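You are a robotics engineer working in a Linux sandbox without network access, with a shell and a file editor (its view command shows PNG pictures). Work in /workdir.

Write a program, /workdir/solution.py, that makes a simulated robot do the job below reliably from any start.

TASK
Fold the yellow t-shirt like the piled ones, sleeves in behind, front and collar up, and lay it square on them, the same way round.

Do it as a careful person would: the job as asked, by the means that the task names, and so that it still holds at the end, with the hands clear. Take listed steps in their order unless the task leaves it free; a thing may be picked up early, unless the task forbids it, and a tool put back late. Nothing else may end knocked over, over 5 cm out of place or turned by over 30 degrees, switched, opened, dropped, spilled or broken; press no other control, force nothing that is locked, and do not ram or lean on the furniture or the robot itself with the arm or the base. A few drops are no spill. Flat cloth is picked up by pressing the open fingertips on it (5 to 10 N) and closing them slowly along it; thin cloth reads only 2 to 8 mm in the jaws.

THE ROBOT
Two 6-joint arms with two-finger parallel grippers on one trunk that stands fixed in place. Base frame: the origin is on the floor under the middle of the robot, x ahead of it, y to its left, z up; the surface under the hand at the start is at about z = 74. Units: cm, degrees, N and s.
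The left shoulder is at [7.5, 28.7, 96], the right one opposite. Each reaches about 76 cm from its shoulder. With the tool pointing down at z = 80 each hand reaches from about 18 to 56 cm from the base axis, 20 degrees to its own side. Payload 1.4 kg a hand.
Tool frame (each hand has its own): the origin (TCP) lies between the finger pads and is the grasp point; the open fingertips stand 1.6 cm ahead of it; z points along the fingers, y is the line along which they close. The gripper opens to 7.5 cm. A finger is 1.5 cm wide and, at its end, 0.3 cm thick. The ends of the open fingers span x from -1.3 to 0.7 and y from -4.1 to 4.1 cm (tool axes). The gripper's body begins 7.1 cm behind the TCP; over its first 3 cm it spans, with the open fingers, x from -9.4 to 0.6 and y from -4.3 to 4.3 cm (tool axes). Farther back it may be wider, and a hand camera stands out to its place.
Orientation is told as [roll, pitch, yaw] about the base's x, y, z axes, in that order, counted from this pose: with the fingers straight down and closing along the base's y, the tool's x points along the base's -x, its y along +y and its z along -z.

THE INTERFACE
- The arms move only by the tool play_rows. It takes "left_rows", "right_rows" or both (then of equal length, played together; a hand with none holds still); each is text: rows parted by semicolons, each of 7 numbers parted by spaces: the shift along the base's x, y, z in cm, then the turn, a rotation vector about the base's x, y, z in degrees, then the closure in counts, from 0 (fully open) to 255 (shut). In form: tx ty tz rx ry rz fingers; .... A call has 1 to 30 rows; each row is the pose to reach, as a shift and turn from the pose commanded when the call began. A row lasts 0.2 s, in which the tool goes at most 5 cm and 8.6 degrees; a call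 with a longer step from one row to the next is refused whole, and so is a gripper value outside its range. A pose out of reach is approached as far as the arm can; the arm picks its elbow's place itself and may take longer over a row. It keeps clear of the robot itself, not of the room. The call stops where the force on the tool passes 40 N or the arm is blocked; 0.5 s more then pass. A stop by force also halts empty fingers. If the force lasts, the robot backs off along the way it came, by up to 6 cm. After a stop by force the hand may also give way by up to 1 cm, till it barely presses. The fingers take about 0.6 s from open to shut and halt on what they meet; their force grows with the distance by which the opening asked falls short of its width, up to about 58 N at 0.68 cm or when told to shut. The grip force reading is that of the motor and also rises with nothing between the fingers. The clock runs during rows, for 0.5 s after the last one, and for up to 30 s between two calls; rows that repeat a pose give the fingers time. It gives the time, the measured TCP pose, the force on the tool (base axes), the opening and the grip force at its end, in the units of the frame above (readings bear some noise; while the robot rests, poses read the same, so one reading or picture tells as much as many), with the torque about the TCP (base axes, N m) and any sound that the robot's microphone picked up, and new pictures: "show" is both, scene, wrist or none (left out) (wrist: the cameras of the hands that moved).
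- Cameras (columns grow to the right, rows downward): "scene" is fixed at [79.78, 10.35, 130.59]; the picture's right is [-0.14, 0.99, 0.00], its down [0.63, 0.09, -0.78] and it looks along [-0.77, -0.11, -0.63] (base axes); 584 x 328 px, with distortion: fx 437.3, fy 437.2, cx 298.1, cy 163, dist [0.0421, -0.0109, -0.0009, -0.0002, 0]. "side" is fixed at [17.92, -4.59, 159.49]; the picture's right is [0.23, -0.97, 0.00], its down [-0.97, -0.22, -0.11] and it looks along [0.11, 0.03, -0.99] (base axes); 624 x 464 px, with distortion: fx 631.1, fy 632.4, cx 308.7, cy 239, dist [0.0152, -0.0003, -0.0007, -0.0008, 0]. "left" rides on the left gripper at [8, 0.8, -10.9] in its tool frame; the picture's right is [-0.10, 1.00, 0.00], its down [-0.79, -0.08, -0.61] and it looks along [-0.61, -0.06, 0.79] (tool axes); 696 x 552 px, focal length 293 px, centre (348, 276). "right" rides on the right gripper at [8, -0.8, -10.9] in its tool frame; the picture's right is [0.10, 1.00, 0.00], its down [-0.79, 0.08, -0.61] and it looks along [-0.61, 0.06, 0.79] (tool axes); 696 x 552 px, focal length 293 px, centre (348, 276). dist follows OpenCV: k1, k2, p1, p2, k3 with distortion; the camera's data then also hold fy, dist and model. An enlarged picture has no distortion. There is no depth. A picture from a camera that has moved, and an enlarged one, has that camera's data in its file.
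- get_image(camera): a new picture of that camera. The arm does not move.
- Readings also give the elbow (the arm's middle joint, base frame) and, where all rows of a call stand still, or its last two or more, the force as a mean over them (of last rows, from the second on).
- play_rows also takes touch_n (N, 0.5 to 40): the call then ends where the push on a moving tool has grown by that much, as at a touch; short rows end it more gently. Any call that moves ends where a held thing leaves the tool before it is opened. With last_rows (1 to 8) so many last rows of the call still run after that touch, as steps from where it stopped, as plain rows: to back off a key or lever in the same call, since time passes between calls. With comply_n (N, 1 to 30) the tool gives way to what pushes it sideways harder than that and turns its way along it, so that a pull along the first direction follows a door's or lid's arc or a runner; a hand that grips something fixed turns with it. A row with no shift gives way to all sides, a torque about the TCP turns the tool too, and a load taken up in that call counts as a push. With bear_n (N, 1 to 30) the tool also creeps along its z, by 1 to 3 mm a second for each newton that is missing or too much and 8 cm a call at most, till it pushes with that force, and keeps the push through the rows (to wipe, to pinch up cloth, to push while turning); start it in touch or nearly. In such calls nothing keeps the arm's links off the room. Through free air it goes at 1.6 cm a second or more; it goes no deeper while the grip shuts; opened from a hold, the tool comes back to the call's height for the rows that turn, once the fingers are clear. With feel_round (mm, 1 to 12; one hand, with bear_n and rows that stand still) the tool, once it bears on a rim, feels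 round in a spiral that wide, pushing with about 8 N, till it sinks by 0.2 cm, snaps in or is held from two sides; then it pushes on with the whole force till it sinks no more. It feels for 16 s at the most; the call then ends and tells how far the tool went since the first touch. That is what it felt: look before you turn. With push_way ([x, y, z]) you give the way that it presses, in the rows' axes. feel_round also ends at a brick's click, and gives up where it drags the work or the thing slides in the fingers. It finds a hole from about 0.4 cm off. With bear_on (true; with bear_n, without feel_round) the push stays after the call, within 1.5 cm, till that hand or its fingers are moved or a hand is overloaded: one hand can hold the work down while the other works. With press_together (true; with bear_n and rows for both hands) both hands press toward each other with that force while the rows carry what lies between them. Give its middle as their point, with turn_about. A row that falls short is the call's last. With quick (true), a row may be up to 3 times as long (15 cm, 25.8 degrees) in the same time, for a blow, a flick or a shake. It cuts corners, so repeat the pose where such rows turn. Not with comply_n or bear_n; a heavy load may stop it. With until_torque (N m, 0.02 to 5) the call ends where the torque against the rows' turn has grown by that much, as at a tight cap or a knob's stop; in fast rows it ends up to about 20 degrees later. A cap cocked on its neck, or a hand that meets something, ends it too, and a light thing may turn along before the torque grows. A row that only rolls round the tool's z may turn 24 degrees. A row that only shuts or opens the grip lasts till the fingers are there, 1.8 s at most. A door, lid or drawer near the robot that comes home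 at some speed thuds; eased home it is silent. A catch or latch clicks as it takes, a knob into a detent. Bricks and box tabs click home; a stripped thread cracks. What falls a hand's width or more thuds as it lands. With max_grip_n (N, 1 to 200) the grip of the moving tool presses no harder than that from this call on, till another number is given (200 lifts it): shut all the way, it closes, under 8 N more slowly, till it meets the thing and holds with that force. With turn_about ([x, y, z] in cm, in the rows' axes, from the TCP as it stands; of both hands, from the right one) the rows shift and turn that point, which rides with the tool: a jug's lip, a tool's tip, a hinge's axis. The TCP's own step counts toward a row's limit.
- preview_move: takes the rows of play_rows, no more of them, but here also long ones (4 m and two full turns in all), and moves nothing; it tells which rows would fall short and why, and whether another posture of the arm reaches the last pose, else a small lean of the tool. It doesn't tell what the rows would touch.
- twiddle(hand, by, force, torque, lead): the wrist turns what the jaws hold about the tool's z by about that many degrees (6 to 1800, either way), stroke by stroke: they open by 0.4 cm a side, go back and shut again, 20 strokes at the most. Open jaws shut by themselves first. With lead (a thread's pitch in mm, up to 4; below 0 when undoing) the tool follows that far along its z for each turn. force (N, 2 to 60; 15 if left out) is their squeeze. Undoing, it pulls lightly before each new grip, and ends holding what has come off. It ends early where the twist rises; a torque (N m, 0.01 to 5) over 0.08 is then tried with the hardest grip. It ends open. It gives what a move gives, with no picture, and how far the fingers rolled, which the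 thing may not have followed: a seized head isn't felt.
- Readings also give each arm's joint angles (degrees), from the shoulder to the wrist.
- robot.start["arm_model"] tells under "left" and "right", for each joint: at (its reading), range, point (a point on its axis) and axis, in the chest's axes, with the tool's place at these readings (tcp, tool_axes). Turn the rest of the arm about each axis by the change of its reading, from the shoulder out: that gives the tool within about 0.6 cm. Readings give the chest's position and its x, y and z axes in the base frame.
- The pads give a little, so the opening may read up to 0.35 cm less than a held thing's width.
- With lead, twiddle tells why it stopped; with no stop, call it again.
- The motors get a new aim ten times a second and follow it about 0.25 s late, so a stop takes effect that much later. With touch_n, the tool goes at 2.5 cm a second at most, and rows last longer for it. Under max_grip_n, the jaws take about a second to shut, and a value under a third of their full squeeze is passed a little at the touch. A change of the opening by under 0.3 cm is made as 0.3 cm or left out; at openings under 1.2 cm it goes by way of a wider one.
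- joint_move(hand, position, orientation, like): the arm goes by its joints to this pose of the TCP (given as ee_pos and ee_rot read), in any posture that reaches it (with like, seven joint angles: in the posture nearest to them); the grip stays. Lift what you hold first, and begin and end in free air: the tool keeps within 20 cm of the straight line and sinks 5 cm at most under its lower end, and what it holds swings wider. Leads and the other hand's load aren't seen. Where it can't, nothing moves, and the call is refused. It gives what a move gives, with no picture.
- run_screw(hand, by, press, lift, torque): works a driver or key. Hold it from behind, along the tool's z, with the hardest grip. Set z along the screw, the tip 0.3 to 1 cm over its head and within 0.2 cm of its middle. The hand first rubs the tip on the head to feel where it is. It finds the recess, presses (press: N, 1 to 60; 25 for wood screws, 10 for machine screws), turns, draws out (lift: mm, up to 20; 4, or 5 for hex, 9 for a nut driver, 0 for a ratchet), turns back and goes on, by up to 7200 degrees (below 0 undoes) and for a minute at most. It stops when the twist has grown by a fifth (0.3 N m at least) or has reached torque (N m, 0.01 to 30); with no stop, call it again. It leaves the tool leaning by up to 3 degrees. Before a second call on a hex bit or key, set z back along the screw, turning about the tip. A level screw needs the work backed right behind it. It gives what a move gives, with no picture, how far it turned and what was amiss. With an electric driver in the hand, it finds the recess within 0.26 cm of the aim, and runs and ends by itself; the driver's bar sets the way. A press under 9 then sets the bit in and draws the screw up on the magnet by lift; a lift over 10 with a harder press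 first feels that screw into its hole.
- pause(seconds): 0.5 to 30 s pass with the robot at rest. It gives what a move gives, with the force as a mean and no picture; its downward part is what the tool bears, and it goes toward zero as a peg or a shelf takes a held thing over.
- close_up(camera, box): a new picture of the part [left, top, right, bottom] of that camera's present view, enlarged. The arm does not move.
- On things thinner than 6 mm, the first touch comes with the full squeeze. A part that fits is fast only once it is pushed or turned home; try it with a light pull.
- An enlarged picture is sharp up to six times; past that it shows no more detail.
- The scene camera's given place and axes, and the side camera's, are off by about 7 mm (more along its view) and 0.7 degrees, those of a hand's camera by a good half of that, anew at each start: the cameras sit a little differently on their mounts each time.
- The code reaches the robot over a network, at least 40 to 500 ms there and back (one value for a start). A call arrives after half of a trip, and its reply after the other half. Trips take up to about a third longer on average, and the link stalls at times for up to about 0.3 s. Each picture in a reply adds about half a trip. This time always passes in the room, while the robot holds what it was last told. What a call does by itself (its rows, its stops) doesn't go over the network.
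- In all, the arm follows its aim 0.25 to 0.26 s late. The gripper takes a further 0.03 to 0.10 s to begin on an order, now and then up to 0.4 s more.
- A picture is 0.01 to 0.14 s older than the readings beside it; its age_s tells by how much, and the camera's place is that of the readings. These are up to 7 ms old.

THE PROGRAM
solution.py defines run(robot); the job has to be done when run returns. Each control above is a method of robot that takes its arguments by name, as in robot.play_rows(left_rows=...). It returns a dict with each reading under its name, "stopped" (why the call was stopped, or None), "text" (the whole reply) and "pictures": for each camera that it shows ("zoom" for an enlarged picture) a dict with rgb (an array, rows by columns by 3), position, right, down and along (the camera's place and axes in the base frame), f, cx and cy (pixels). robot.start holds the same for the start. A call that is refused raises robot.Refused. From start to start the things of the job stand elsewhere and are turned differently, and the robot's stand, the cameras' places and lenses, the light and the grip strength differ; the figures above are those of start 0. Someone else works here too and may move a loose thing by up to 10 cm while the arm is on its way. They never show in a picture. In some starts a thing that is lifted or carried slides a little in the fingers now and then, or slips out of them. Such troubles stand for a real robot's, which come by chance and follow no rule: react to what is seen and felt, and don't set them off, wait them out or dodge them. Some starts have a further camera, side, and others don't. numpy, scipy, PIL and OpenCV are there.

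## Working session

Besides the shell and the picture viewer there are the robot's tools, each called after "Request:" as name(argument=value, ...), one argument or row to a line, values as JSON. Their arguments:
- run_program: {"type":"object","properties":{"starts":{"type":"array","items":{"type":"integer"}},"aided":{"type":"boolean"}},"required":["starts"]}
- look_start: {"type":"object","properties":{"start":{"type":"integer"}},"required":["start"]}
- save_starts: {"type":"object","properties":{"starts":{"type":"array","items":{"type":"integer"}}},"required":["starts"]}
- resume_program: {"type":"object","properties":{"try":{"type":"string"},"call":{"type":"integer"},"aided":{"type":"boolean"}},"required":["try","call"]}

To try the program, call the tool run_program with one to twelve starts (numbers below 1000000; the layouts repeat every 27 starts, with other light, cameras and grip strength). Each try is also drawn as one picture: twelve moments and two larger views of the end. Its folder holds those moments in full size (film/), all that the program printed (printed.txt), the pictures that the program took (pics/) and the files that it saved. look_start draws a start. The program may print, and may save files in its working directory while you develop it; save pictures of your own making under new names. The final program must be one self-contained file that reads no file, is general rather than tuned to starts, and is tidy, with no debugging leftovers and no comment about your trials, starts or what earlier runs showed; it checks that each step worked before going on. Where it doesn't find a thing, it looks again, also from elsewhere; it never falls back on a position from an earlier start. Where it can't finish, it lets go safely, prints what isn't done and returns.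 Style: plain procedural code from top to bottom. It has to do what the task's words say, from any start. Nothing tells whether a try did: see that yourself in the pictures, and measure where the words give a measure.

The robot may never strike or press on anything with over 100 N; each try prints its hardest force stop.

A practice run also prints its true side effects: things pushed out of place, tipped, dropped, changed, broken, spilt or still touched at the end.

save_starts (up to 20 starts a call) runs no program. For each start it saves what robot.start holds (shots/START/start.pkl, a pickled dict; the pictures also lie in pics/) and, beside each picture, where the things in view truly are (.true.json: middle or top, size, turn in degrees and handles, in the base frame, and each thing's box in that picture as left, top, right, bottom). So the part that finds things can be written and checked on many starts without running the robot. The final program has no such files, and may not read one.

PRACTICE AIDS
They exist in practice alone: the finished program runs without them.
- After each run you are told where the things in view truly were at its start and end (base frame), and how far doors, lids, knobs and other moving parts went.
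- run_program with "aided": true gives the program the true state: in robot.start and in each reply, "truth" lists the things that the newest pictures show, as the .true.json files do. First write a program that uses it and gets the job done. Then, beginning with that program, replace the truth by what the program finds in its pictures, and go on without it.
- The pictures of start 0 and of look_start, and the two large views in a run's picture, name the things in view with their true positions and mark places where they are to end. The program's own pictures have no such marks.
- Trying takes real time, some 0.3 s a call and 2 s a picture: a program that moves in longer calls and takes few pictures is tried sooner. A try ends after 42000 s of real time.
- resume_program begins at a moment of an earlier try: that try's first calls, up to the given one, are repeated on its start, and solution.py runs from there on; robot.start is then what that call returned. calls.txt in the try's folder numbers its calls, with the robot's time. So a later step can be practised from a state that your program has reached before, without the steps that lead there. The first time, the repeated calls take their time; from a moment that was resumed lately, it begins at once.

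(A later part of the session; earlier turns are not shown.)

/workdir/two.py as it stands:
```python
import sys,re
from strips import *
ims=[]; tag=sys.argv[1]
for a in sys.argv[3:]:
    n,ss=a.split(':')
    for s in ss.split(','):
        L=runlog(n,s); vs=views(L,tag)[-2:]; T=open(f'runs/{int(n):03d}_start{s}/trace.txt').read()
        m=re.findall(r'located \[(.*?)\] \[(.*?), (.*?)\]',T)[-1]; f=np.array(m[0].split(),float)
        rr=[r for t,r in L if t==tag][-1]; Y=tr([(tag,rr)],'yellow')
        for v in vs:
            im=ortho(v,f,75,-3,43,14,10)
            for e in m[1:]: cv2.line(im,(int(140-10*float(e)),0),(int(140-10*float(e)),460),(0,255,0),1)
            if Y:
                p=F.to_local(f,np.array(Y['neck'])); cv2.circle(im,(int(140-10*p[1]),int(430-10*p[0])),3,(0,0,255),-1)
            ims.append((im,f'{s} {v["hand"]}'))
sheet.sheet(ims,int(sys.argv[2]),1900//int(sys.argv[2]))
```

```bash
cd /workdir && cat wrap.py && cat solution.py && cat dev.py | head -80 && cat fk.sh && ls
```

```text
"""Logging hooks around final.py for practice runs."""
import final as F, numpy as np
from dev import *
N={'n':0}
def hook(name,before=None,after=None):
    f=getattr(F,name)
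    def g(*a,**k):
        if before: before(*a,**k)
        r=f(*a,**k)
        if after: after(r,*a,**k)
        return r
    setattr(F,name,g)
def step(*a): N['n']+=1; N['f']=0
def fol(*a): N['f']+=1; tag(f"way{N['n']}_{N['f']}")
def show(p): return ' '.join(f"{h[0]} {v[0]} {F.Rotation.from_matrix(v[1]@F.DOWN).as_euler('ZXY',degrees=True).round()}" for h,v in p.items())
hook('survey',lambda:(N.update(n=0),tag('survey')),lambda r:say('frame',r[0]))
hook('fold_side',step); hook('lift_middle',step)
hook('hover',lambda *a:tag(f"hover{N['n']}")); hook('grasp',lambda *a:tag(f"pinch{N['n']}"))
hook('pinch',None,lambda r,h,*a:say('held',h,F.thickness(h),F.state['reply'][h+'_grasp_force']))
hook('follow',fol,lambda r,*a:r or say('FOLLOW FAILED'))
hook('release',lambda *a:tag(f"open{N['n']}")); hook('lay_back',lambda *a:say('LAY BACK'))
hook('locate',lambda *a:tag(f"after{N['n']}"),lambda r,*a:say('located',r[0][0],[-round(float(r[0][1][-1]),2),round(float(r[0][1][1]),2)],round(r[0][2],2),*[f'other {x[2]:.1f}' for x in r[1:]]))
hook('still_there',None,lambda r,*a:r or say('MOVED?'))
hook('find_pile',lambda *a:tag('pile'))
hook('fit_pile',None,lambda r,*a:say('pilefit',r[0],round(r[1],2)))
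hook('carry',None,lambda *a:tag('over3'))
hook('laying_route',None,lambda r,*a:[say('lay',show(p)) for p in r])
hook('inspect',lambda *a:tag('after3'))
def tp(): 
    return [np.r_[truth(c)['centre'],truth(c)['yaw']+90] for c in('blue','red') if truth(c)]
hook('slide',lambda a,b,s:(tag('slide%d'%s),say('slide',a,b,s,'true',*tp())))
hook('find_top',lambda *a:tag('end'),lambda r,*a:say('top',r,'true',*tp()))
hook('inspect',None,lambda *a:say('Y',{k:v for k,v in (truth('yellow') or {}).items() if k not in('box','name')}))
import sys; sys.path.insert(0,'/workdir')
from wrap import *
def main(robot):
    k=claim('k'); F.PUSH_ROLL=(20,30)[k%2]; say('variant',k,F.PUSH_ROLL); print(F.PUSH_ROLL,end=' ')
    F.run(robot)
def run(robot): guarded(main,robot)
import os, pickle, time, copy, glob, traceback
import numpy as np, cv2
import final as core
from final import state, HANDS
np.set_printoptions(precision=2,suppress=True,linewidth=170)
D={'tag':'','log':[],'n':0}
def tag(t): D['tag']=t
def say(*a):
    open('trace.txt','a').write(' '.join(str(x) for x in a)+'\n')
def claim(name):
    os.makedirs('/tmp/claim',exist_ok=True)
    for i in range(100):
        try: os.mkdir(f'/tmp/claim/{name}_{i}'); return i
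        except FileExistsError: pass
def slim(r):
    r=dict(r)
    if r.get('pictures'):
        r['pictures']={k:{**v,'rgb':cv2.imencode('.jpg',v['rgb'],[1,96,cv2.IMWRITE_JPEG_SAMPLING_FACTOR,cv2.IMWRITE_JPEG_SAMPLING_FACTOR_444])[1]} for k,v in r['pictures'].items()}
    return r
def fat(r):
    r=dict(r)
    if r.get('pictures'): r['pictures']={k:{**v,'rgb':cv2.imdecode(v['rgb'],1)} for k,v in r['pictures'].items()}
    return r
class Logged:
    def __init__(s,robot):
        s.r=robot; s.start=robot.start; s.Refused=robot.Refused; D['t0']=time.time(); D['last']=robot.start
        D['log'].append(('start',slim(robot.start)))
    def __getattr__(s,name):
        def call(**k):
            r=getattr(s.r,name)(**k); D['n']+=1
            if 'left_ee_pos' in r:
                D['last']=r
                t=f"#{D['n']} [{D['tag']}] {name} n={max([len(v.split(';')) for a,v in k.items() if a.endswith('t_rows')]+[0])} t={r['time']} real={time.time()-D['t0']:.0f}"+(f" STOP={r['stopped'][:150]}" if r['stopped'] else '')
                for h in HANDS:
                    if h+'_rows' in k or name!='play_rows':
                        tip=core.tip_pose(h,*core.read_pose(r,h))[0]
                        t+=f"\n    {h[0]} tip={tip} rot={np.round(r[h+'_ee_rot'],1)} F={r.get(h+'_mean force',r[h+'_force'])} gap={r[h+'_finger_gap']} g={r[h+'_grasp_force']}"
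                t+=''.join('\n    ! '+l[:260] for l in r.get('text','').split('\n') if any(w in l for w in ('reach','sound','left the','heard','slid','slip')))
                say(t)
            D['log'].append((D['tag'],slim({**D['last'],**r,'pictures':r.get('pictures',{})})))
            return r
        return call
def truth(name,r=None):
    for r in ([r] if r else [x for _,x in D['log'][::-1]]):
        for x in r.get('truth') or []:
            if name in x['name']: return x
def snap(t,cams=('scene',)):
    old=D['tag']; tag(t)
    for c in cams:
        if c in state['robot'].start['pictures']: state['robot'].get_image(camera=c)
    tag(old)
def dump():
    pickle.dump(D['log'],open('log.pkl','wb'))
    pickle.dump({k:v for k,v in state.items() if k not in('robot','reply')},open('state.pkl','wb'))
def load(run):
    return [(t,fat(r)) for t,r in pickle.load(open(f'/workdir/runs/{run}/log.pkl','rb'))]
def guarded(fn,robot):
    try: fn(Logged(robot))
    except Exception: say(traceback.format_exc()); print(D['tag'],traceback.format_exc().strip().split('\n')[-1][:100])
    dump()
#!/bin/bash
# dry run on two cores
sed 's#/tmp/fk#/tmp/fk2#g' fake.py > fake2.py
A=(); B=(); i=0; for n in "$@"; do if ((i++%2)); then B+=($n); else A+=($n); fi; done
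python3 fake.py ${A[@]} > /tmp/a.txt 2>&1 & python3 fake2.py ${B[@]} > /tmp/b.txt 2>&1; wait
cp /tmp/fk2/trace?*.txt /tmp/fk/ 2>/dev/null; rm -f /tmp/fk2/trace?*.txt; cat /tmp/a.txt /tmp/b.txt | cut -c1-220
__pycache__
b17.py
cal1.py
cal2.pkl
cal2.py
chk.py
chk2.py
clos.py
cmp.py
col.py
coll.py
coll2.py
coll3.py
core.py
dbg10.py
dbg11.py
dev.py
ev.py
exp16.py
exp_full.py
fake.py
fake2.py
final.py
final_v1.py
final_v2.py
final_v3.py
fk.sh
flaps.py
fs.py
gaps.py
hov.py
jfit.py
kin.py
layouts.pkl
lib.py
m_right.png
m_scene.png
m_side.png
mont.py
ortho.py
ov.py
perr.py
perr2.py
pics
pile.py
rate.py
reach.py
reach2.py
reach3.py
res.py
res2.py
res3.py
res4.py
res5.py
res6.py
runs
sheet.py
shots
solution.py
splay.py
start0
steps.py
strips.py
t3.py
t4.py
t5.py
tab.py
tcal.py
tips.py
tips2.py
tmpl.py
tp.py
two.py
v.png
v2.png
vis.py
wrap.py
```

```bash
cd /workdir && cat strips.py splay.py ov.py fake.py; ls runs | tail -30
```

```text
"""Mosaic of the two side views, fingers masked out."""
import sys,re,pickle,cv2,numpy as np,sheet
import final as F
from dev import load
def runlog(n,s):
    d=f'{int(n):03d}_start{s}'; F.state.update(pickle.load(open(f'runs/{d}/state.pkl','rb'))); return load(d)
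def tr(L,name,tag=None):
    for t,r in L[::-1]:
        if tag and t!=tag: continue
        for x in r.get('truth') or []:
            if name in x['name']: return x
def ortho(v,frame,z,u0,u1,w,k=10):
    U,V=np.meshgrid(np.arange(u1,u0,-1/k),np.arange(w,-w,-1/k),indexing='ij')
    P=np.r_[frame[:2],z]+np.stack([U,V,0*U],-1)@F.rotation(frame[2]*F.Z).T
    c,A=F.camera(v,F.state['errors'][v['hand']]); l=(P-c)@A; p=v['picture']
    uv=(l[...,:2]/np.maximum(l[...,2:],.1)*p['f']+[p['cx'],p['cy']]).astype(np.float32)
    im=cv2.remap(p['rgb'][:,:,::-1].copy(),uv[...,0],uv[...,1],1)
    return (255*(im/255.)**.8).astype(np.uint8)
def views(L,tag):
    return [F.make_view(r,h,r['pictures'][h]) for t,r in L if t==tag for h in F.HANDS if h in r.get('pictures',{})]
def merge(ims):
    s=[cv2.GaussianBlur(cv2.cvtColor(i,cv2.COLOR_BGR2HSV)[...,1:].astype(np.float32)@np.float32([1,1]),(0,0),1) for i in ims]
    return np.where((s[0]>s[1]-45)[...,None],ims[0],ims[1])
if __name__=='__main__':
    ims=[]; tag=sys.argv[1]; cols=int(sys.argv[2])
    for a in sys.argv[3:]:
        n,runs=a.split(':')
        for s in runs.split(','):
            L=runlog(n,s); vs=views(L,tag)[-2:]
            if not vs: continue
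            if tag in('after1','after2'):
                inner,edge=F.points_of(vs,'shirt',74.5); c=(edge[:,:2].min(0)+edge[:,:2].max(0))/2
                y=[x for x in L[0][1]['truth'] if 'yellow' in x['name']] if L[0][1].get('truth') else None
                h=float(re.findall(r'frame \[\s*\S+\s+\S+\s+(\S+?)\s*\]',open(f'runs/{int(n):03d}_start{s}/trace.txt').read())[0])
                ims.append((merge([ortho(v,np.r_[c,h],74.7,-24,24,13 if tag=='after2' else 19) for v in vs]),f'{n}:{s}'))
            else:
                B=tr(L,'blue',tag); 
                f=np.r_[B['centre'][:2],B['yaw']+90] if B else np.array(re.findall(r'pilefit \[(.*?)\]',open(f'runs/{int(n):03d}_start{s}/trace.txt').read())[-1].split(),float)
                for v in vs:
                    im=ortho(v,f,79.5,-15,15,15,12); cv2.rectangle(im,(180-108,180-119),(180+108,180+119),(0,255,0),1); ims.append((im,f'{n}:{s} {tag}'))
    sheet.sheet(ims,cols,1900//cols)
import sys,re
from strips import *
np.set_printoptions(precision=1,suppress=True,linewidth=220)
def measure(L,tag='after3'):
    B=tr(L,'blue',tag); f=np.r_[B['centre'][:2],B['yaw']+90]; vs=views(L,tag)[-2:]
    E=[F.to_local(f,F.on_plane(v,v['shirt'][1],79.3)) for v in vs]; out=[]
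    for sgn in(1,-1):
        out.append([sgn*min(np.percentile(sgn*e[(abs(e[:,0]-u)<1.5)&(sgn*e[:,1]>3),1],70) for e in E if ((abs(e[:,0]-u)<1.5)&(sgn*e[:,1]>3)).any()) for u in(-6,0,5.5)])
    e=np.vstack(E); return np.array(out),np.percentile(e[:,0],[1,99]),f
if __name__=='__main__':
  for a in sys.argv[1:]:
    n,ss=a.split(':')
    for s in ss.split(','):
        L=runlog(n,s); T=open(f'runs/{int(n):03d}_start{s}/trace.txt').read()
        try: o,u,f=measure(L)
        except Exception as e: print(n,s,'-',e); continue
        Y=tr(L,'yellow','after3'); m=re.findall(r'located \[(.*?)\] \[(.*?), (.*?)\]',T)
        def ang(r,h): return F.Rotation.from_matrix(F.tip_pose(h,*F.read_pose(r,h))[1]@F.DOWN).as_euler('ZXY',degrees=True)
        W=[r for t,r in L if t.startswith('way3') or t=='over3']; P=[r for t,r in L if t=='pinch3']; O=[r for t,r in L if t=='over3']
        x=''
        if O and P:
            p,k=P[-1],O[0]; x=f"grip p {ang(p,'left')[2]:.0f},{ang(p,'right')[2]:.0f} over L{ang(k,'left')-[f[2]-90,0,0]} R{ang(k,'right')-[f[2]-90,0,0]} d{np.linalg.norm(F.tip_pose('left',*F.read_pose(k,'left'))[0]-F.tip_pose('right',*F.read_pose(k,'right'))[0]):.1f} th{k['left_finger_gap']},{k['right_finger_gap']}"
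        print(n,s,'L',o[0],'R',o[1],'W',o[0]-o[1],'u',u,'neck',F.to_local(f,np.array(Y['neck'])),'h%.0f'%f[2],x)
import sys,cv2,numpy as np,sheet,re
from strips import *
n,s=sys.argv[1].split(':'); L=runlog(n,s); ims=[]
for tag in sys.argv[2].split(','):
    for t,r in L:
        if t!=tag: continue
        for h in F.HANDS:
            if h in r.get('pictures',{}):
                v=F.make_view(r,h,r['pictures'][h]); im=ortho(v,np.array([42,0,0.]),74.4,-28,28,32,8)
                Y=tr([(t,r)],'yellow')
                for x in range(20,70,10): cv2.line(im,(0,(70-x)*8),(512,(70-x)*8),(255,0,0),1)
                for y in range(-30,31,10): cv2.line(im,((32-y)*8,0),((32-y)*8,448),(255,0,0),1)
                if Y:
                    for p in Y['own_corners']+[Y['neck']]: cv2.circle(im,(int((32-p[1])*8),int((70-p[0])*8)),4,(0,0,255),-1)
                for p in F.on_plane(v,v['shirt'][1],74.4)[::4]: cv2.circle(im,(int((32-p[1])*8),int((70-p[0])*8)),1,(0,255,0),-1)
                ims.append((im,f'{s} {t} {h} {np.round(r[h+"_joint angles"])}'))
sheet.sheet(ims,int(sys.argv[3]),1800//int(sys.argv[3]))
"""Kinematic stand-in: checks that the program's code runs and its rows are legal."""
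import pickle,sys,os,numpy as np,json
from scipy.spatial.transform import Rotation as Ro
import core,vis
from core import *
import final
class Fake:
    class Refused(Exception): pass
    def __init__(s,n):
        s.start=pickle.load(open(f'/workdir/shots/{n}/start.pkl','rb')); s.r=dict(s.start); s.n=n
        th={}
        for c in ('left','right','scene','side'):
            try:
                for t in json.load(open(f'/workdir/shots/{n}/pics/000_{c}.true.json'))['things']: th[t['name']]=t
            except FileNotFoundError: pass
        s.start['truth']=s.r['truth']=list(th.values()); s.p={h:read_pose(s.start,h) for h in HANDS}; s.worst=99; s.shape=final.SHIRT; s.bad={}
        from tmpl import frame
        o,u,v=frame([t for t in th.values() if 'yellow' in t['name']][0]); s.frame=np.r_[o,np.degrees(np.arctan2(u[1],u[0]))]
        B=[t for t in th.values() if 'blue' in t['name']][0]; s.pile=np.r_[B['centre'][:2],B['yaw']+90]
        s.mount={h:(s.p[h][1].T@(s.start['pictures'][h]['position']-s.p[h][0]),s.p[h][1].T@vis.axes(s.start['pictures'][h])) for h in HANDS}
    def play_rows(s,**k):
        tr={h:[(s.p[h][0]+s.p[h][1]@TIP,s.p[h][1])] for h in HANDS}
        for h in HANDS:
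            if h+'_rows' not in k: continue
            R=np.array([[float(x) for x in r.split()] for r in k[h+'_rows'].split(';')]); assert len(R)<=30
            p0,A0=s.p[h]; p,A=p0,A0
            for r in R:
                q,B=p0+r[:3],Ro.from_rotvec(r[3:6],degrees=True).as_matrix()@A0
                assert np.linalg.norm(q-p)<=5 and angle_between(A,B)<=8.6 and 0<=r[6]<=255,(h,np.linalg.norm(q-p),angle_between(A,B))
                p,A=q,B; tr[h].append((p+A@TIP,A)); m=linkage(h,p,A)[2].min()
                if m<1: import dev; t=dev.D['tag']+':j'+h[0]+str(linkage(h,p,A)[2].argmin()); s.bad[t]=round(min(s.bad.get(t,9),m))
                s.worst=min(s.worst,m)
            s.p[h]=p,A; s.r[h+'_ee_pos']=list(p); s.r[h+'_ee_rot']=list(Ro.from_matrix(A@DOWN).as_euler('xyz',degrees=True))
            s.r[h+"_finger_gap"]=max(.5,7.5*(1-R[-1,6]/255))
        for i in range(len(R)):
            B=[balls(h,*tr[h][min(i,len(tr[h])-1)]) for h in HANDS]; c=arm_clearance(*B).min(); d=min(room_clearance(b).min() for b in B)
            import dev; t=dev.D['tag']
            if c<3.5: s.bad[t+':arm']=round(min(s.bad.get(t+':arm',9),c),1)
            if d<.3: s.bad[t+':room']=round(min(s.bad.get(t+':room',9),d),1)
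        s.r['time']+=.2*len(R)+.5
        return {**s.r,'stopped':None,'pictures':{},'text':''}
    def pause(s,seconds): return {**s.r,'stopped':None,'pictures':{}}
    def get_image(s,camera):
        c=dict(s.start['pictures'][camera])
        if camera in HANDS:
            p,A=s.p[camera]; c['position']=p+A@s.mount[camera][0]; c['right'],c['down'],c['along']=(A@s.mount[camera][1]).T
            im=np.full((552,696,3),190,np.uint8)
            for f,poly,z,col in ((s.frame,s.shape,CLOTH,(180,140,30)),(s.pile,final.PILE,77.3,(70,120,150))):
                uv,d=vis.proj(c,np.array([to_base(f,a,b,z) for a,b in poly]))
                if d.min()>1: cv2.fillPoly(im,[uv.round().astype(np.int32)],col)
            c['rgb']=im
        return {'pictures':{camera:c}}
if __name__=='__main__':
    os.makedirs('/tmp/fk',exist_ok=True); os.chdir('/tmp/fk')
    import solution,dev
    solution.claim=lambda _:n
    def cal(v,f): final.state['outline']=final.SHIRT; return R.frame
    final.calibrate=cal; real=final.locate
    def loc(frame,*shapes):
        R.frame=frame; R.shape=final.folded_outline(shapes[0]); real(frame,*shapes); return [(frame,e,0.) for e in shapes]
    rs=final.slide
    def sl(a,b,side): rs(a,b,side); R.pile=b.copy()
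    final.slide=sl; final.inspect=lambda p:(final.park_left(),final.pile_views(p))
    final.locate=loc; final.still_there=lambda *a:True
    for n in map(int,sys.argv[1:]):
        R=Fake(n)
        open('trace.txt','w'); solution.run(R); print(n,'room',round(R.worst),'time',round(R.r['time']),{k:float(v) for k,v in R.bad.items()}); os.rename('trace.txt',f'trace{n}.txt')
015_start26
015_start3
015_start6
015_start7
015_start8
016_start10
016_start11
016_start12
016_start14
016_start15
016_start21
016_start25
016_start26
016_start3
016_start6
016_start7
016_start8
017_start25
018_start10
018_start12
018_start13
018_start16
018_start19
018_start2
018_start20
018_start22
018_start25
018_start3
018_start5
018_start8
```

```bash
cd /workdir && python3 strips.py after3 5 018:22,5,20,2,19,12,25,3,8,16 && for s in 3 8 12 2 25 22 5 20 19 16; do echo == $s; grep -E '^(lay|slide|Y )' runs/018_start$s/trace.txt | cut -c1-200; done
```

```text
== 3
slide [ 38.32 -43.12  28.58] [ 35.45 -37.85  28.58] -1 true [ 38. -43.  77.  28.] [ 38.1 -42.2  75.   25. ]
lay l [ 42.51 -28.73  96.94] [-59.  -0. -69.] r [ 47.12 -36.46  96.94] [-80.  22.  18.]
lay l [ 37.3  -31.88  91.45] [-59.   4. -69.] r [ 41.91 -39.61  91.45] [-73.  17.  18.]
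lay l [ 34.31 -33.69  88.3 ] [-59.   8. -69.] r [ 38.92 -41.41  88.3 ] [-70.  16.  22.]
lay l [ 30.89 -35.75  84.7 ] [-60.  14. -70.] r [ 35.5  -43.47  84.7 ] [-68.  18.  26.]
lay l [ 28.84 -37.02  82.45] [-64.  18. -70.] r [ 33.46 -44.74  82.45] [-67.  22.  29.]
lay l [ 26.97 -38.3   80.2 ] [-73.  11. -61.] r [ 31.58 -46.03  80.2 ] [-66.  22.  30.]
slide [ 35.8  -38.74  30.85] [ 38.32 -43.12  28.58] 1 true [ 35.6 -38.7  77.   30. ] [ 35.9 -38.4  75.   27. ]
== 8
slide [ 37.73 -44.05  35.04] [ 33.14 -37.5   35.04] -1 true [ 38.2 -43.9  77.   34. ] [ 38.2 -43.5  75.   31. ]
lay l [ 39.55 -26.7   96.94] [-59.  -0. -65.] r [ 44.16 -34.43  96.94] [-75.  20.  22.]
lay l [ 34.33 -29.84  91.45] [-59.   4. -65.] r [ 38.93 -37.57  91.45] [-68.  15.  23.]
lay l [ 31.33 -31.64  88.3 ] [-59.   8. -65.] r [ 35.93 -39.37  88.3 ] [-66.  14.  27.]
lay l [ 27.91 -33.68  84.7 ] [-61.  13. -68.] r [ 32.52 -41.41  84.7 ] [-63.  17.  32.]
lay l [ 25.94 -34.92  82.45] [-69.  13. -62.] r [ 30.54 -42.65  82.45] [-63.  22.  36.]
lay l [ 24.03 -36.19  80.2 ] [-77.   5. -53.] r [ 28.63 -43.92  80.2 ] [-62.  21.  38.]
slide [ 32.82 -36.69  30.75] [ 37.73 -44.05  35.04] 1 true [ 33.4 -36.5  77.   30. ] [ 33.7 -36.3  75.   27. ]
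slide [ 33.85 -36.93  22.92] [ 37.73 -44.05  35.04] 1 true [ 33.4 -36.5  77.   30. ] [ 33.7 -36.3  75.   27. ]
== 12
slide [ 42.82 -40.8   30.32] [ 39.79 -35.62  30.32] -1 true [ 43.2 -41.2  77.   30. ] [ 43.2 -40.6  75.   28. ]
lay l [ 46.85 -25.31  96.94] [-62.  -0. -67.] r [ 51.13 -33.23  96.94] [-82.  21.  26.]
lay l [ 41.52 -28.24  91.45] [-62.   4. -67.] r [ 45.8  -36.16  91.45] [-74.  16.  25.]
lay l [ 38.46 -29.92  88.3 ] [-62.   8. -67.] r [ 42.74 -37.84  88.3 ] [-70.  16.  28.]
lay l [ 34.95 -31.84  84.7 ] [-62.  14. -67.] r [ 39.24 -39.76  84.7 ] [-67.  18.  33.]
lay l [ 32.77 -33.04  82.45] [-62.  20. -67.] r [ 37.05 -40.95  82.45] [-66.  22.  36.]
lay l [ 30.57 -34.23  80.2 ] [-62.  20. -65.] r [ 34.85 -42.14  80.2 ] [-65.  21.  37.]
Y {'centre': [39.3, -35.2, 79.5], 'corners': [[28.8, -32.3, 80.2], [33.8, -45.4, 79.6], [51.0, -41.4, 78.1], [42.5, -22.7, 78.7]], 'top_z': 81.4, 'own_corners': [[44.4, -27.4, 78.6], [46.9, -34.3, 78.
slide [ 39.75 -35.03  28.41] [ 42.82 -40.8   30.32] 1 true [ 40.1 -35.5  77.   28. ] [ 40.4 -35.1  75.   26. ]
slide [ 39.52 -35.    21.57] [ 42.82 -40.8   30.32] 1 true [ 40.1 -35.5  77.   28. ] [ 40.4 -35.1  75.   26. ]
== 2
lay l [ 36.98 -29.81  96.94] [-65.   0. -67.] r [ 40.76 -37.97  96.94] [-78.  16.  21.]
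lay l [ 31.45 -32.4   91.45] [-65.   4. -67.] r [ 35.23 -40.56  91.45] [-73.  12.  26.]
lay l [ 28.28 -33.88  88.3 ] [-65.   8. -67.] r [ 32.07 -42.04  88.3 ] [-70.  12.  31.]
lay l [ 24.73 -35.56  84.7 ] [-70.  14. -70.] r [ 28.52 -43.73  84.7 ] [-68.  15.  37.]
lay l [ 22.65 -36.55  82.45] [-81.  11. -59.] r [ 26.43 -44.71  82.45] [-68.  21.  40.]
lay l [ 20.69 -37.42  80.2 ] [-89.   1. -50.] r [ 24.47 -45.59  80.2 ] [-67.  21.  42.]
Y {'centre': [29.6, -39.9, 79.8], 'corners': [[19.8, -36.2, 79.9], [25.7, -49.3, 80.7], [41.5, -45.6, 78.9], [34.6, -27.8, 78.5]], 'top_z': 82.4, 'own_corners': [[35.2, -35.7, 78.4], [36.5, -43.1, 79.
== 25
slide [ 44.64 -41.62  -5.27] [ 43.56 -31.68  17.73] -1 true [ 44.1 -41.9  77.   -5. ] [ 44.6 -41.4  75.   -8. ]
lay l [ 52.37 -22.8   96.94] [-71.   0. -71.] r [ 55.17 -31.35  96.94] [-98.  17.  44.]
lay l [ 46.62 -24.75  91.45] [-72.   4. -67.] r [ 49.42 -33.3   91.45] [-87.  16.  37.]
lay l [ 43.32 -25.86  88.3 ] [-72.   8. -67.] r [ 46.11 -34.41  88.3 ] [-82.  16.  37.]
lay l [ 39.53 -27.13  84.7 ] [-72.  14. -67.] r [ 42.33 -35.68  84.7 ] [-77.  18.  41.]
lay l [ 37.17 -27.92  82.45] [-72.  20. -67.] r [ 39.96 -36.47  82.45] [-75.  22.  44.]
lay l [ 34.79 -28.7   80.2 ] [-72.  20. -65.] r [ 37.59 -37.25  80.2 ] [-74.  21.  45.]
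Y {'centre': [41.9, -30.6, 79.5], 'corners': [[31.7, -26.2, 79.9], [36.2, -40.8, 79.3], [53.5, -37.9, 78.7], [48.4, -19.5, 78.7]], 'top_z': 81.7, 'own_corners': [[46.5, -26.8, 78.3], [48.0, -28.9, 78.
slide [ 43.68 -31.1   18.11] [ 44.64 -41.62  -5.27] 1 true [ 43.2 -31.4  77.   18. ] [ 43.5 -30.6  75.   16. ]
== 22
lay l [ 45.18 -27.75  96.94] [-76.  -0. -69.] r [ 47.38 -36.47  96.94] [-98.  15.  37.]
lay l [ 39.28 -29.28  91.45] [-76.   4. -69.] r [ 41.48 -38.01  91.45] [-88.  12.  35.]
lay l [ 35.9  -30.16  88.3 ] [-76.   8. -69.] r [ 38.1  -38.88  88.3 ] [-84.  13.  38.]
lay l [ 32.03 -31.16  84.7 ] [-76.  14. -69.] r [ 34.23 -39.88  84.7 ] [-81.  16.  43.]
lay l [ 29.61 -31.78  82.45] [-76.  20. -69.] r [ 31.81 -40.51  82.45] [-79.  21.  46.]
lay l [ 27.28 -32.4   80.2 ] [-79.  19. -66.] r [ 29.48 -41.13  80.2 ] [-78.  20.  48.]
Y {'centre': [35.9, -35.2, 79.7], 'corners': [[27.2, -30.1, 79.4], [28.5, -43.8, 79.4], [47.0, -41.0, 79.0], [43.4, -25.3, 79.4]], 'top_z': 82.2, 'own_corners': [[43.1, -30.2, 78.6], [41.9, -37.4, 78.
== 5
lay l [ 48.68 -26.12  96.94] [-83.   1. -71.] r [ 49.38 -35.1   96.94] [-99.  16.  43.]
lay l [ 42.64 -26.67  91.45] [-86.   4. -65.] r [ 43.34 -35.65  91.45] [-89.  14.  39.]
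lay l [ 39.16 -26.97  88.3 ] [-86.   8. -65.] r [ 39.86 -35.94  88.3 ] [-84.  14.  41.]
lay l [ 35.18 -27.31  84.7 ] [-86.  14. -65.] r [ 35.88 -36.28  84.7 ] [-79.  17.  46.]
lay l [ 32.7  -27.52  82.45] [-86.  20. -65.] r [ 33.4  -36.49  82.45] [-77.  21.  49.]
lay l [ 30.21 -27.72  80.2 ] [-86.  20. -64.] r [ 30.91 -36.69  80.2 ] [-75.  21.  52.]
Y {'centre': [37.2, -31.9, 79.8], 'corners': [[30.5, -40.3, 79.5], [47.6, -40.4, 79.2], [47.1, -23.3, 78.3], [28.7, -24.6, 79.3]], 'top_z': 82.5, 'own_corners': [[42.2, -29.7, 79.2], [41.2, -33.2, 78.
== 20
lay l [ 44.71 -27.85  96.94] [-106.    3.  -85.] r [ 40.04 -35.55  96.94] [-121.    0.   56.]
lay l [ 39.63 -24.82  91.45] [-117.    5.  -72.] r [ 34.96 -32.51  91.45] [-121.    4.   56.]
lay l [ 36.67 -23.02  88.3 ] [-121.    8.  -69.] r [ 32.   -30.72  88.3 ] [-121.    8.   56.]
lay l [ 33.4  -20.95  84.7 ] [-121.   14.  -69.] r [ 28.73 -28.64  84.7 ] [-114.   14.   59.]
lay l [ 31.5  -19.65  82.45] [-121.   20.  -69.] r [ 26.84 -27.34  82.45] [-103.   16.   55.]
lay l [ 29.55 -18.35  80.2 ] [-121.   20.  -66.] r [ 24.88 -26.05  80.2 ] [-94.  16.  63.]
Y {'centre': [32.8, -25.7, 79.9], 'corners': [[23.7, -29.1, 79.8], [37.3, -38.2, 78.8], [45.4, -23.9, 77.4], [30.2, -15.6, 80.4]], 'top_z': 82.8, 'own_corners': [[40.2, -28.0, 78.5], [35.5, -25.5, 78.
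== 19
lay l [ 37.87 -22.55  96.94] [-51.  -0. -69.] r [ 43.58 -29.51  96.94] [-68.  18.  19.]
lay l [ 33.17 -26.45  91.45] [-51.   4. -69.] r [ 38.89 -33.4   91.45] [-62.  14.  22.]
lay l [ 30.48 -28.68  88.3 ] [-51.   8. -69.] r [ 36.19 -35.63  88.3 ] [-59.  14.  26.]
lay l [ 27.53 -31.23  84.7 ] [-58.  15. -72.] r [ 33.24 -38.18  84.7 ] [-57.  16.  31.]
lay l [ 25.81 -32.79  82.45] [-68.  14. -61.] r [ 31.53 -39.74  82.45] [-57.  21.  35.]
lay l [ 24.09 -34.35  80.2 ] [-76.   5. -52.] r [ 29.81 -41.31  80.2 ] [-56.  21.  36.]
Y {'centre': [32.8, -34.5, 79.7], 'corners': [[22.8, -32.7, 80.3], [30.6, -45.2, 79.7], [45.0, -36.3, 79.7], [34.1, -22.3, 78.5]], 'top_z': 82.3, 'own_corners': [[37.3, -26.7, 78.5], [42.1, -33.3, 78.
== 16
lay l [ 35.74 -21.44  96.94] [-69.  -0. -67.] r [ 39.01 -29.82  96.94] [-85.  14.  35.]
lay l [ 30.06 -23.69  91.45] [-69.   4. -67.] r [ 33.32 -32.08  91.45] [-77.  11.  36.]
lay l [ 26.79 -24.98  88.3 ] [-69.   8. -67.] r [ 30.06 -33.37  88.3 ] [-73.  12.  40.]
lay l [ 23.19 -26.46  84.7 ] [-76.  15. -69.] r [ 26.45 -34.84  84.7 ] [-70.  15.  46.]
lay l [ 21.11 -27.38  82.45] [-87.  15. -56.] r [ 24.37 -35.76  82.45] [-68.  20.  50.]
lay l [ 19.63 -28.29  80.2 ] [-93.   2. -47.] r [ 22.9  -36.68  80.2 ] [-67.  20.  52.]
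```

View /workdir/v.png

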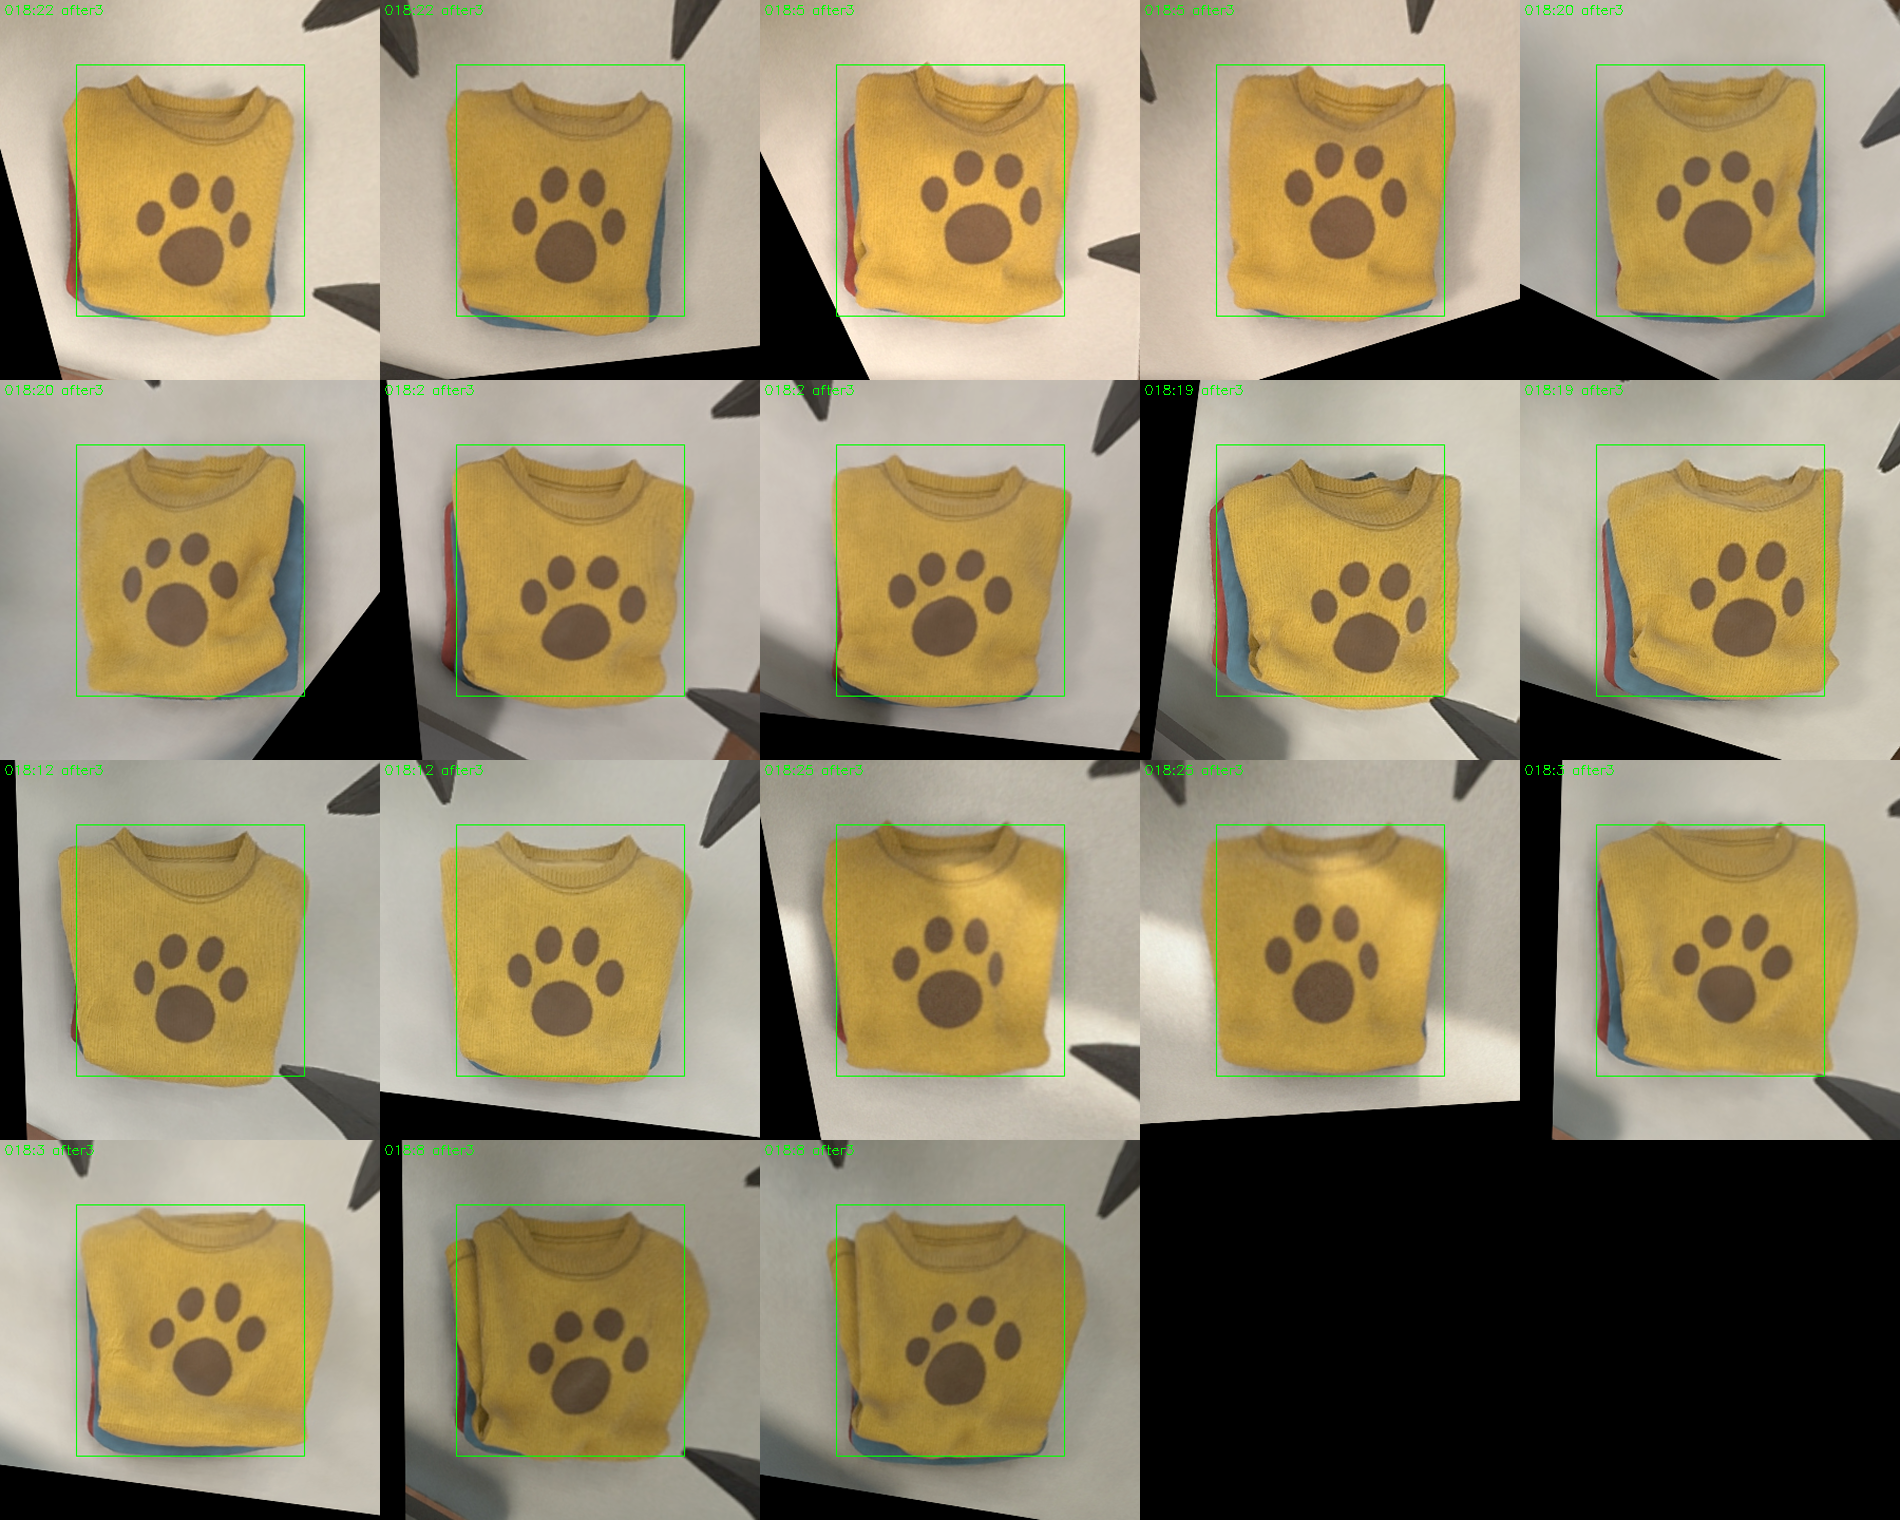

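```bash
cd /workdir && ls runs/018_start8 runs/018_start8/film runs/018_start8/pics | head -80; cat sheet.py; python3 two.py after2 6 018:8,3,12,2,19,22
```

```text
runs/018_start8:
calls.txt
film
film.png
log.pkl
pics
printed.txt
solution.py
state.pkl
trace.txt

runs/018_start8/film:
00_0s.png
01_17s.png
02_38s.png
03_56s.png
04_72s.png
05_91s.png
06_103s.png
07_123s.png
08_147s.png
09_175s.png
10_211s.png
11_246s.png

runs/018_start8/pics:
000_left.json
000_left.png
000_right.json
000_right.png
000_scene.json
000_scene.png
000_side.json
000_side.png
002_left.json
002_left.png
003_right.json
003_right.png
007_left.json
007_left.png
008_right.json
008_right.png
012_left.json
012_left.png
013_right.json
013_right.png
017_left.json
017_left.png
018_right.json
018_right.png
022_right.json
022_right.png
045_left.json
045_left.png
046_right.json
046_right.png
050_left.json
050_left.png
073_left.json
073_left.png
074_right.json
074_right.png
078_right.json
078_right.png
082_right.json
082_right.png
091_right.json
091_right.png
095_right.json
095_right.png
098_left.json
098_left.png
115_right.json
115_right.png
125_right.json
125_right.png
129_right.json
129_right.png
139_right.json
139_right.png
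import sys,pickle,cv2,numpy as np
def sheet(ims,cols,w,out='v.png'):
    o=[]
    for im,lab in ims:
        im=cv2.resize(im,(w,int(w*im.shape[0]/im.shape[1])),interpolation=cv2.INTER_AREA if w<im.shape[1] else cv2.INTER_CUBIC)
        cv2.putText(im,lab,(4,14),0,.45,(0,255,0),1); o.append(im)
    rows=[]
    for i in range(0,len(o),cols):
        r=o[i:i+cols]; H=max(x.shape[0] for x in r)
        r=np.hstack([np.pad(x,((0,H-x.shape[0]),(0,0),(0,0))) for x in r]); rows.append(np.pad(r,((0,0),(0,cols*w-r.shape[1]),(0,0))))
    cv2.imwrite(out,np.vstack(rows))
if __name__=='__main__':
    from dev import load
    cols,w=int(sys.argv[1]),int(sys.argv[2]); n,runs=sys.argv[3].split(':'); tags=sys.argv[4].split(','); cams=sys.argv[5].split(',')
    crop=[float(x) for x in sys.argv[6].split(',')] if len(sys.argv)>6 else None
    ims=[]
    for run in runs.split(','):
        for t,r in load(f'{int(n):03d}_start{run}/'):
            if t in tags or tags==['all']:
                for c in cams:
                    if c in r.get('pictures',{}):
                        im=r['pictures'][c]['rgb'][:,:,::-1].copy()
                        if crop:
                            H,W=im.shape[:2]; im=im[int(crop[1]*H):int(crop[3]*H),int(crop[0]*W):int(crop[2]*W)].copy()
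                        im=(255*(im/255.)**.8).astype(np.uint8)
                        ims.append((im,f'{run} {t} {c}'))
    sheet(ims,cols,w,sys.argv[7] if len(sys.argv)>7 else 'v.png')
```

```bash
cd /workdir && python3 splay.py 018:22,5,20,2,19,12,25,3,8 016:3,6,7,8,11,12,14,15,21,25,26 2>&1 | cut -c1-230
```

```text
018 22 L [8.8 9.2 9.7] R [-6.4 -7.3 -7.9] W [15.2 16.5 17.7] u [-11.4   8.8] neck [ 8.9 -1.2] h15 grip p -43,33 over L[ -1.8   0.4 -69.5] R[-23.   14.4  37.1] d9.0 th0.66,0.62
018 5 L [7.6 7.9 7.4] R [-8.2 -9.  -9.8] W [15.8 17.  17.3] u [-10.4   9.8] neck [ 9.  -2.1] h4 grip p -38,38 over L[  1.8   1.5 -71.4] R[-13.6  15.3  43.4] d8.8 th0.75,0.65
018 20 - min() iterable argument is empty
018 2 L [8.9 9.  9.2] R [-7.1 -8.4 -9.3] W [16.  17.4 18.6] u [-10.8   9.4] neck [ 9.2 -0.9] h26 grip p -40,35 over L[ -2.3   0.3 -67.3] R[-15.5  14.7  22.2] d8.5 th0.61,0.65
018 19 - min() iterable argument is empty
018 12 L [ 9.   9.7 10.1] R [-7.2 -8.5 -9.3] W [16.3 18.1 19.4] u [-10.7   9.3] neck [ 8.9 -0.2] h28 grip p -41,35 over L[ -0.4   0.3 -67.2] R[-21.3  19.7  27.3] d8.8 th0.62,0.6
018 25 - min() iterable argument is empty
018 3 - min() iterable argument is empty
018 8 L [7.7 8.8 9.6] R [ -8.4 -10.4 -10. ] W [16.1 19.1 19.6] u [-10.3   9.3] neck [10.  -0.6] h30 grip p -39,37 over L[ -0.2   0.4 -65.6] R[-15.9  18.7  23.1] d8.7 th0.67,0.62
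016 3 - min() iterable argument is empty
016 6 L [7.2 7.7 7.9] R [-8.  -8.6 -9.4] W [15.3 16.3 17.3] u [-10.    9.6] neck [ 9.6 -1.9] h17 grip p -42,37 over L[ -0.4   1.  -69.4] R[-25.4  16.6  42.3] d8.9 th0.78,0.68
016 7 L [7.6 7.9 8.3] R [-8.7 -9.3 -9.6] W [16.3 17.1 17.9] u [-10.  10.] neck [ 9.5 -0.9] h23 grip p -45,34 over L[ -0.4   0.7 -71.2] R[-26.4  18.3  33.4] d8.7 th0.59,0.66
016 8 - min() iterable argument is empty
016 11 - min() iterable argument is empty
016 12 - 'NoneType' object is not subscriptable
016 14 L [6.8 7.7 8.3] R [-8.6 -8.5 -8.4] W [15.4 16.1 16.7] u [-10.8   9.2] neck [8.9 0.1] h3 grip p -45,34 over L[  1.4   1.4 -74.8] R[-17.    8.4  50.6] d8.6 th0.6,0.63
016 15 - min() iterable argument is empty
016 21 - min() iterable argument is empty
016 25 L [7.5 8.1 8.5] R [-7.1 -7.8 -9.2] W [14.6 15.9 17.7] u [-9.1 10.5] neck [10.   2.3] h18 grip p -43,36 over L[  0.4   1.5 -74.1] R[-28.5  15.7  46.7] d8.9 th0.62,0.6
016 26 L [7.7 8.1 9. ] R [-8.5 -9.5 -9.9] W [16.2 17.6 18.9] u [-9.9  9.3] neck [10.5 -0.8] h22 grip p -45,34 over L[ -0.4   0.6 -71.5] R[-22.3  17.2  29.7] d8.6 th0.69,0.66
```

View /workdir/v.png

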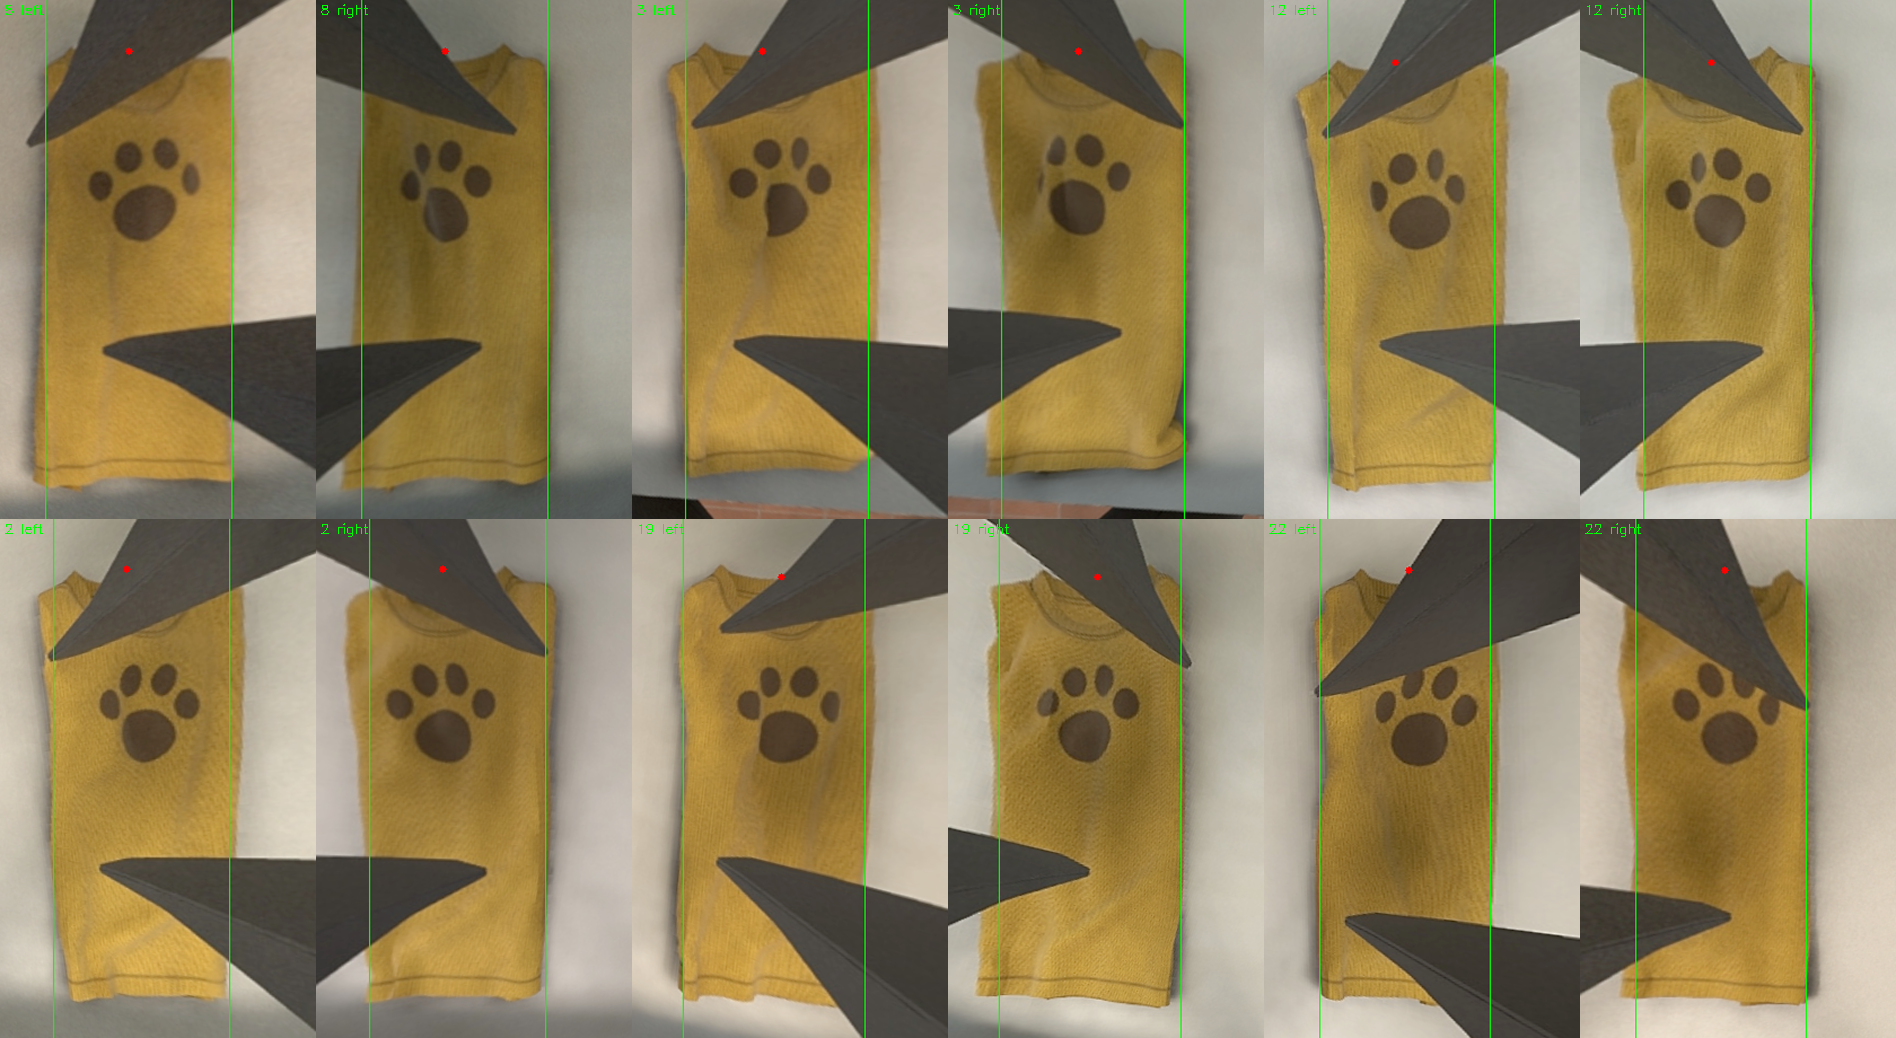

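```bash
cd /workdir && python3 sheet.py 3 620 018:8,3,12,2,22,5 over3 right 0,0,1,1 v2.png
```

```text
(no output)
```

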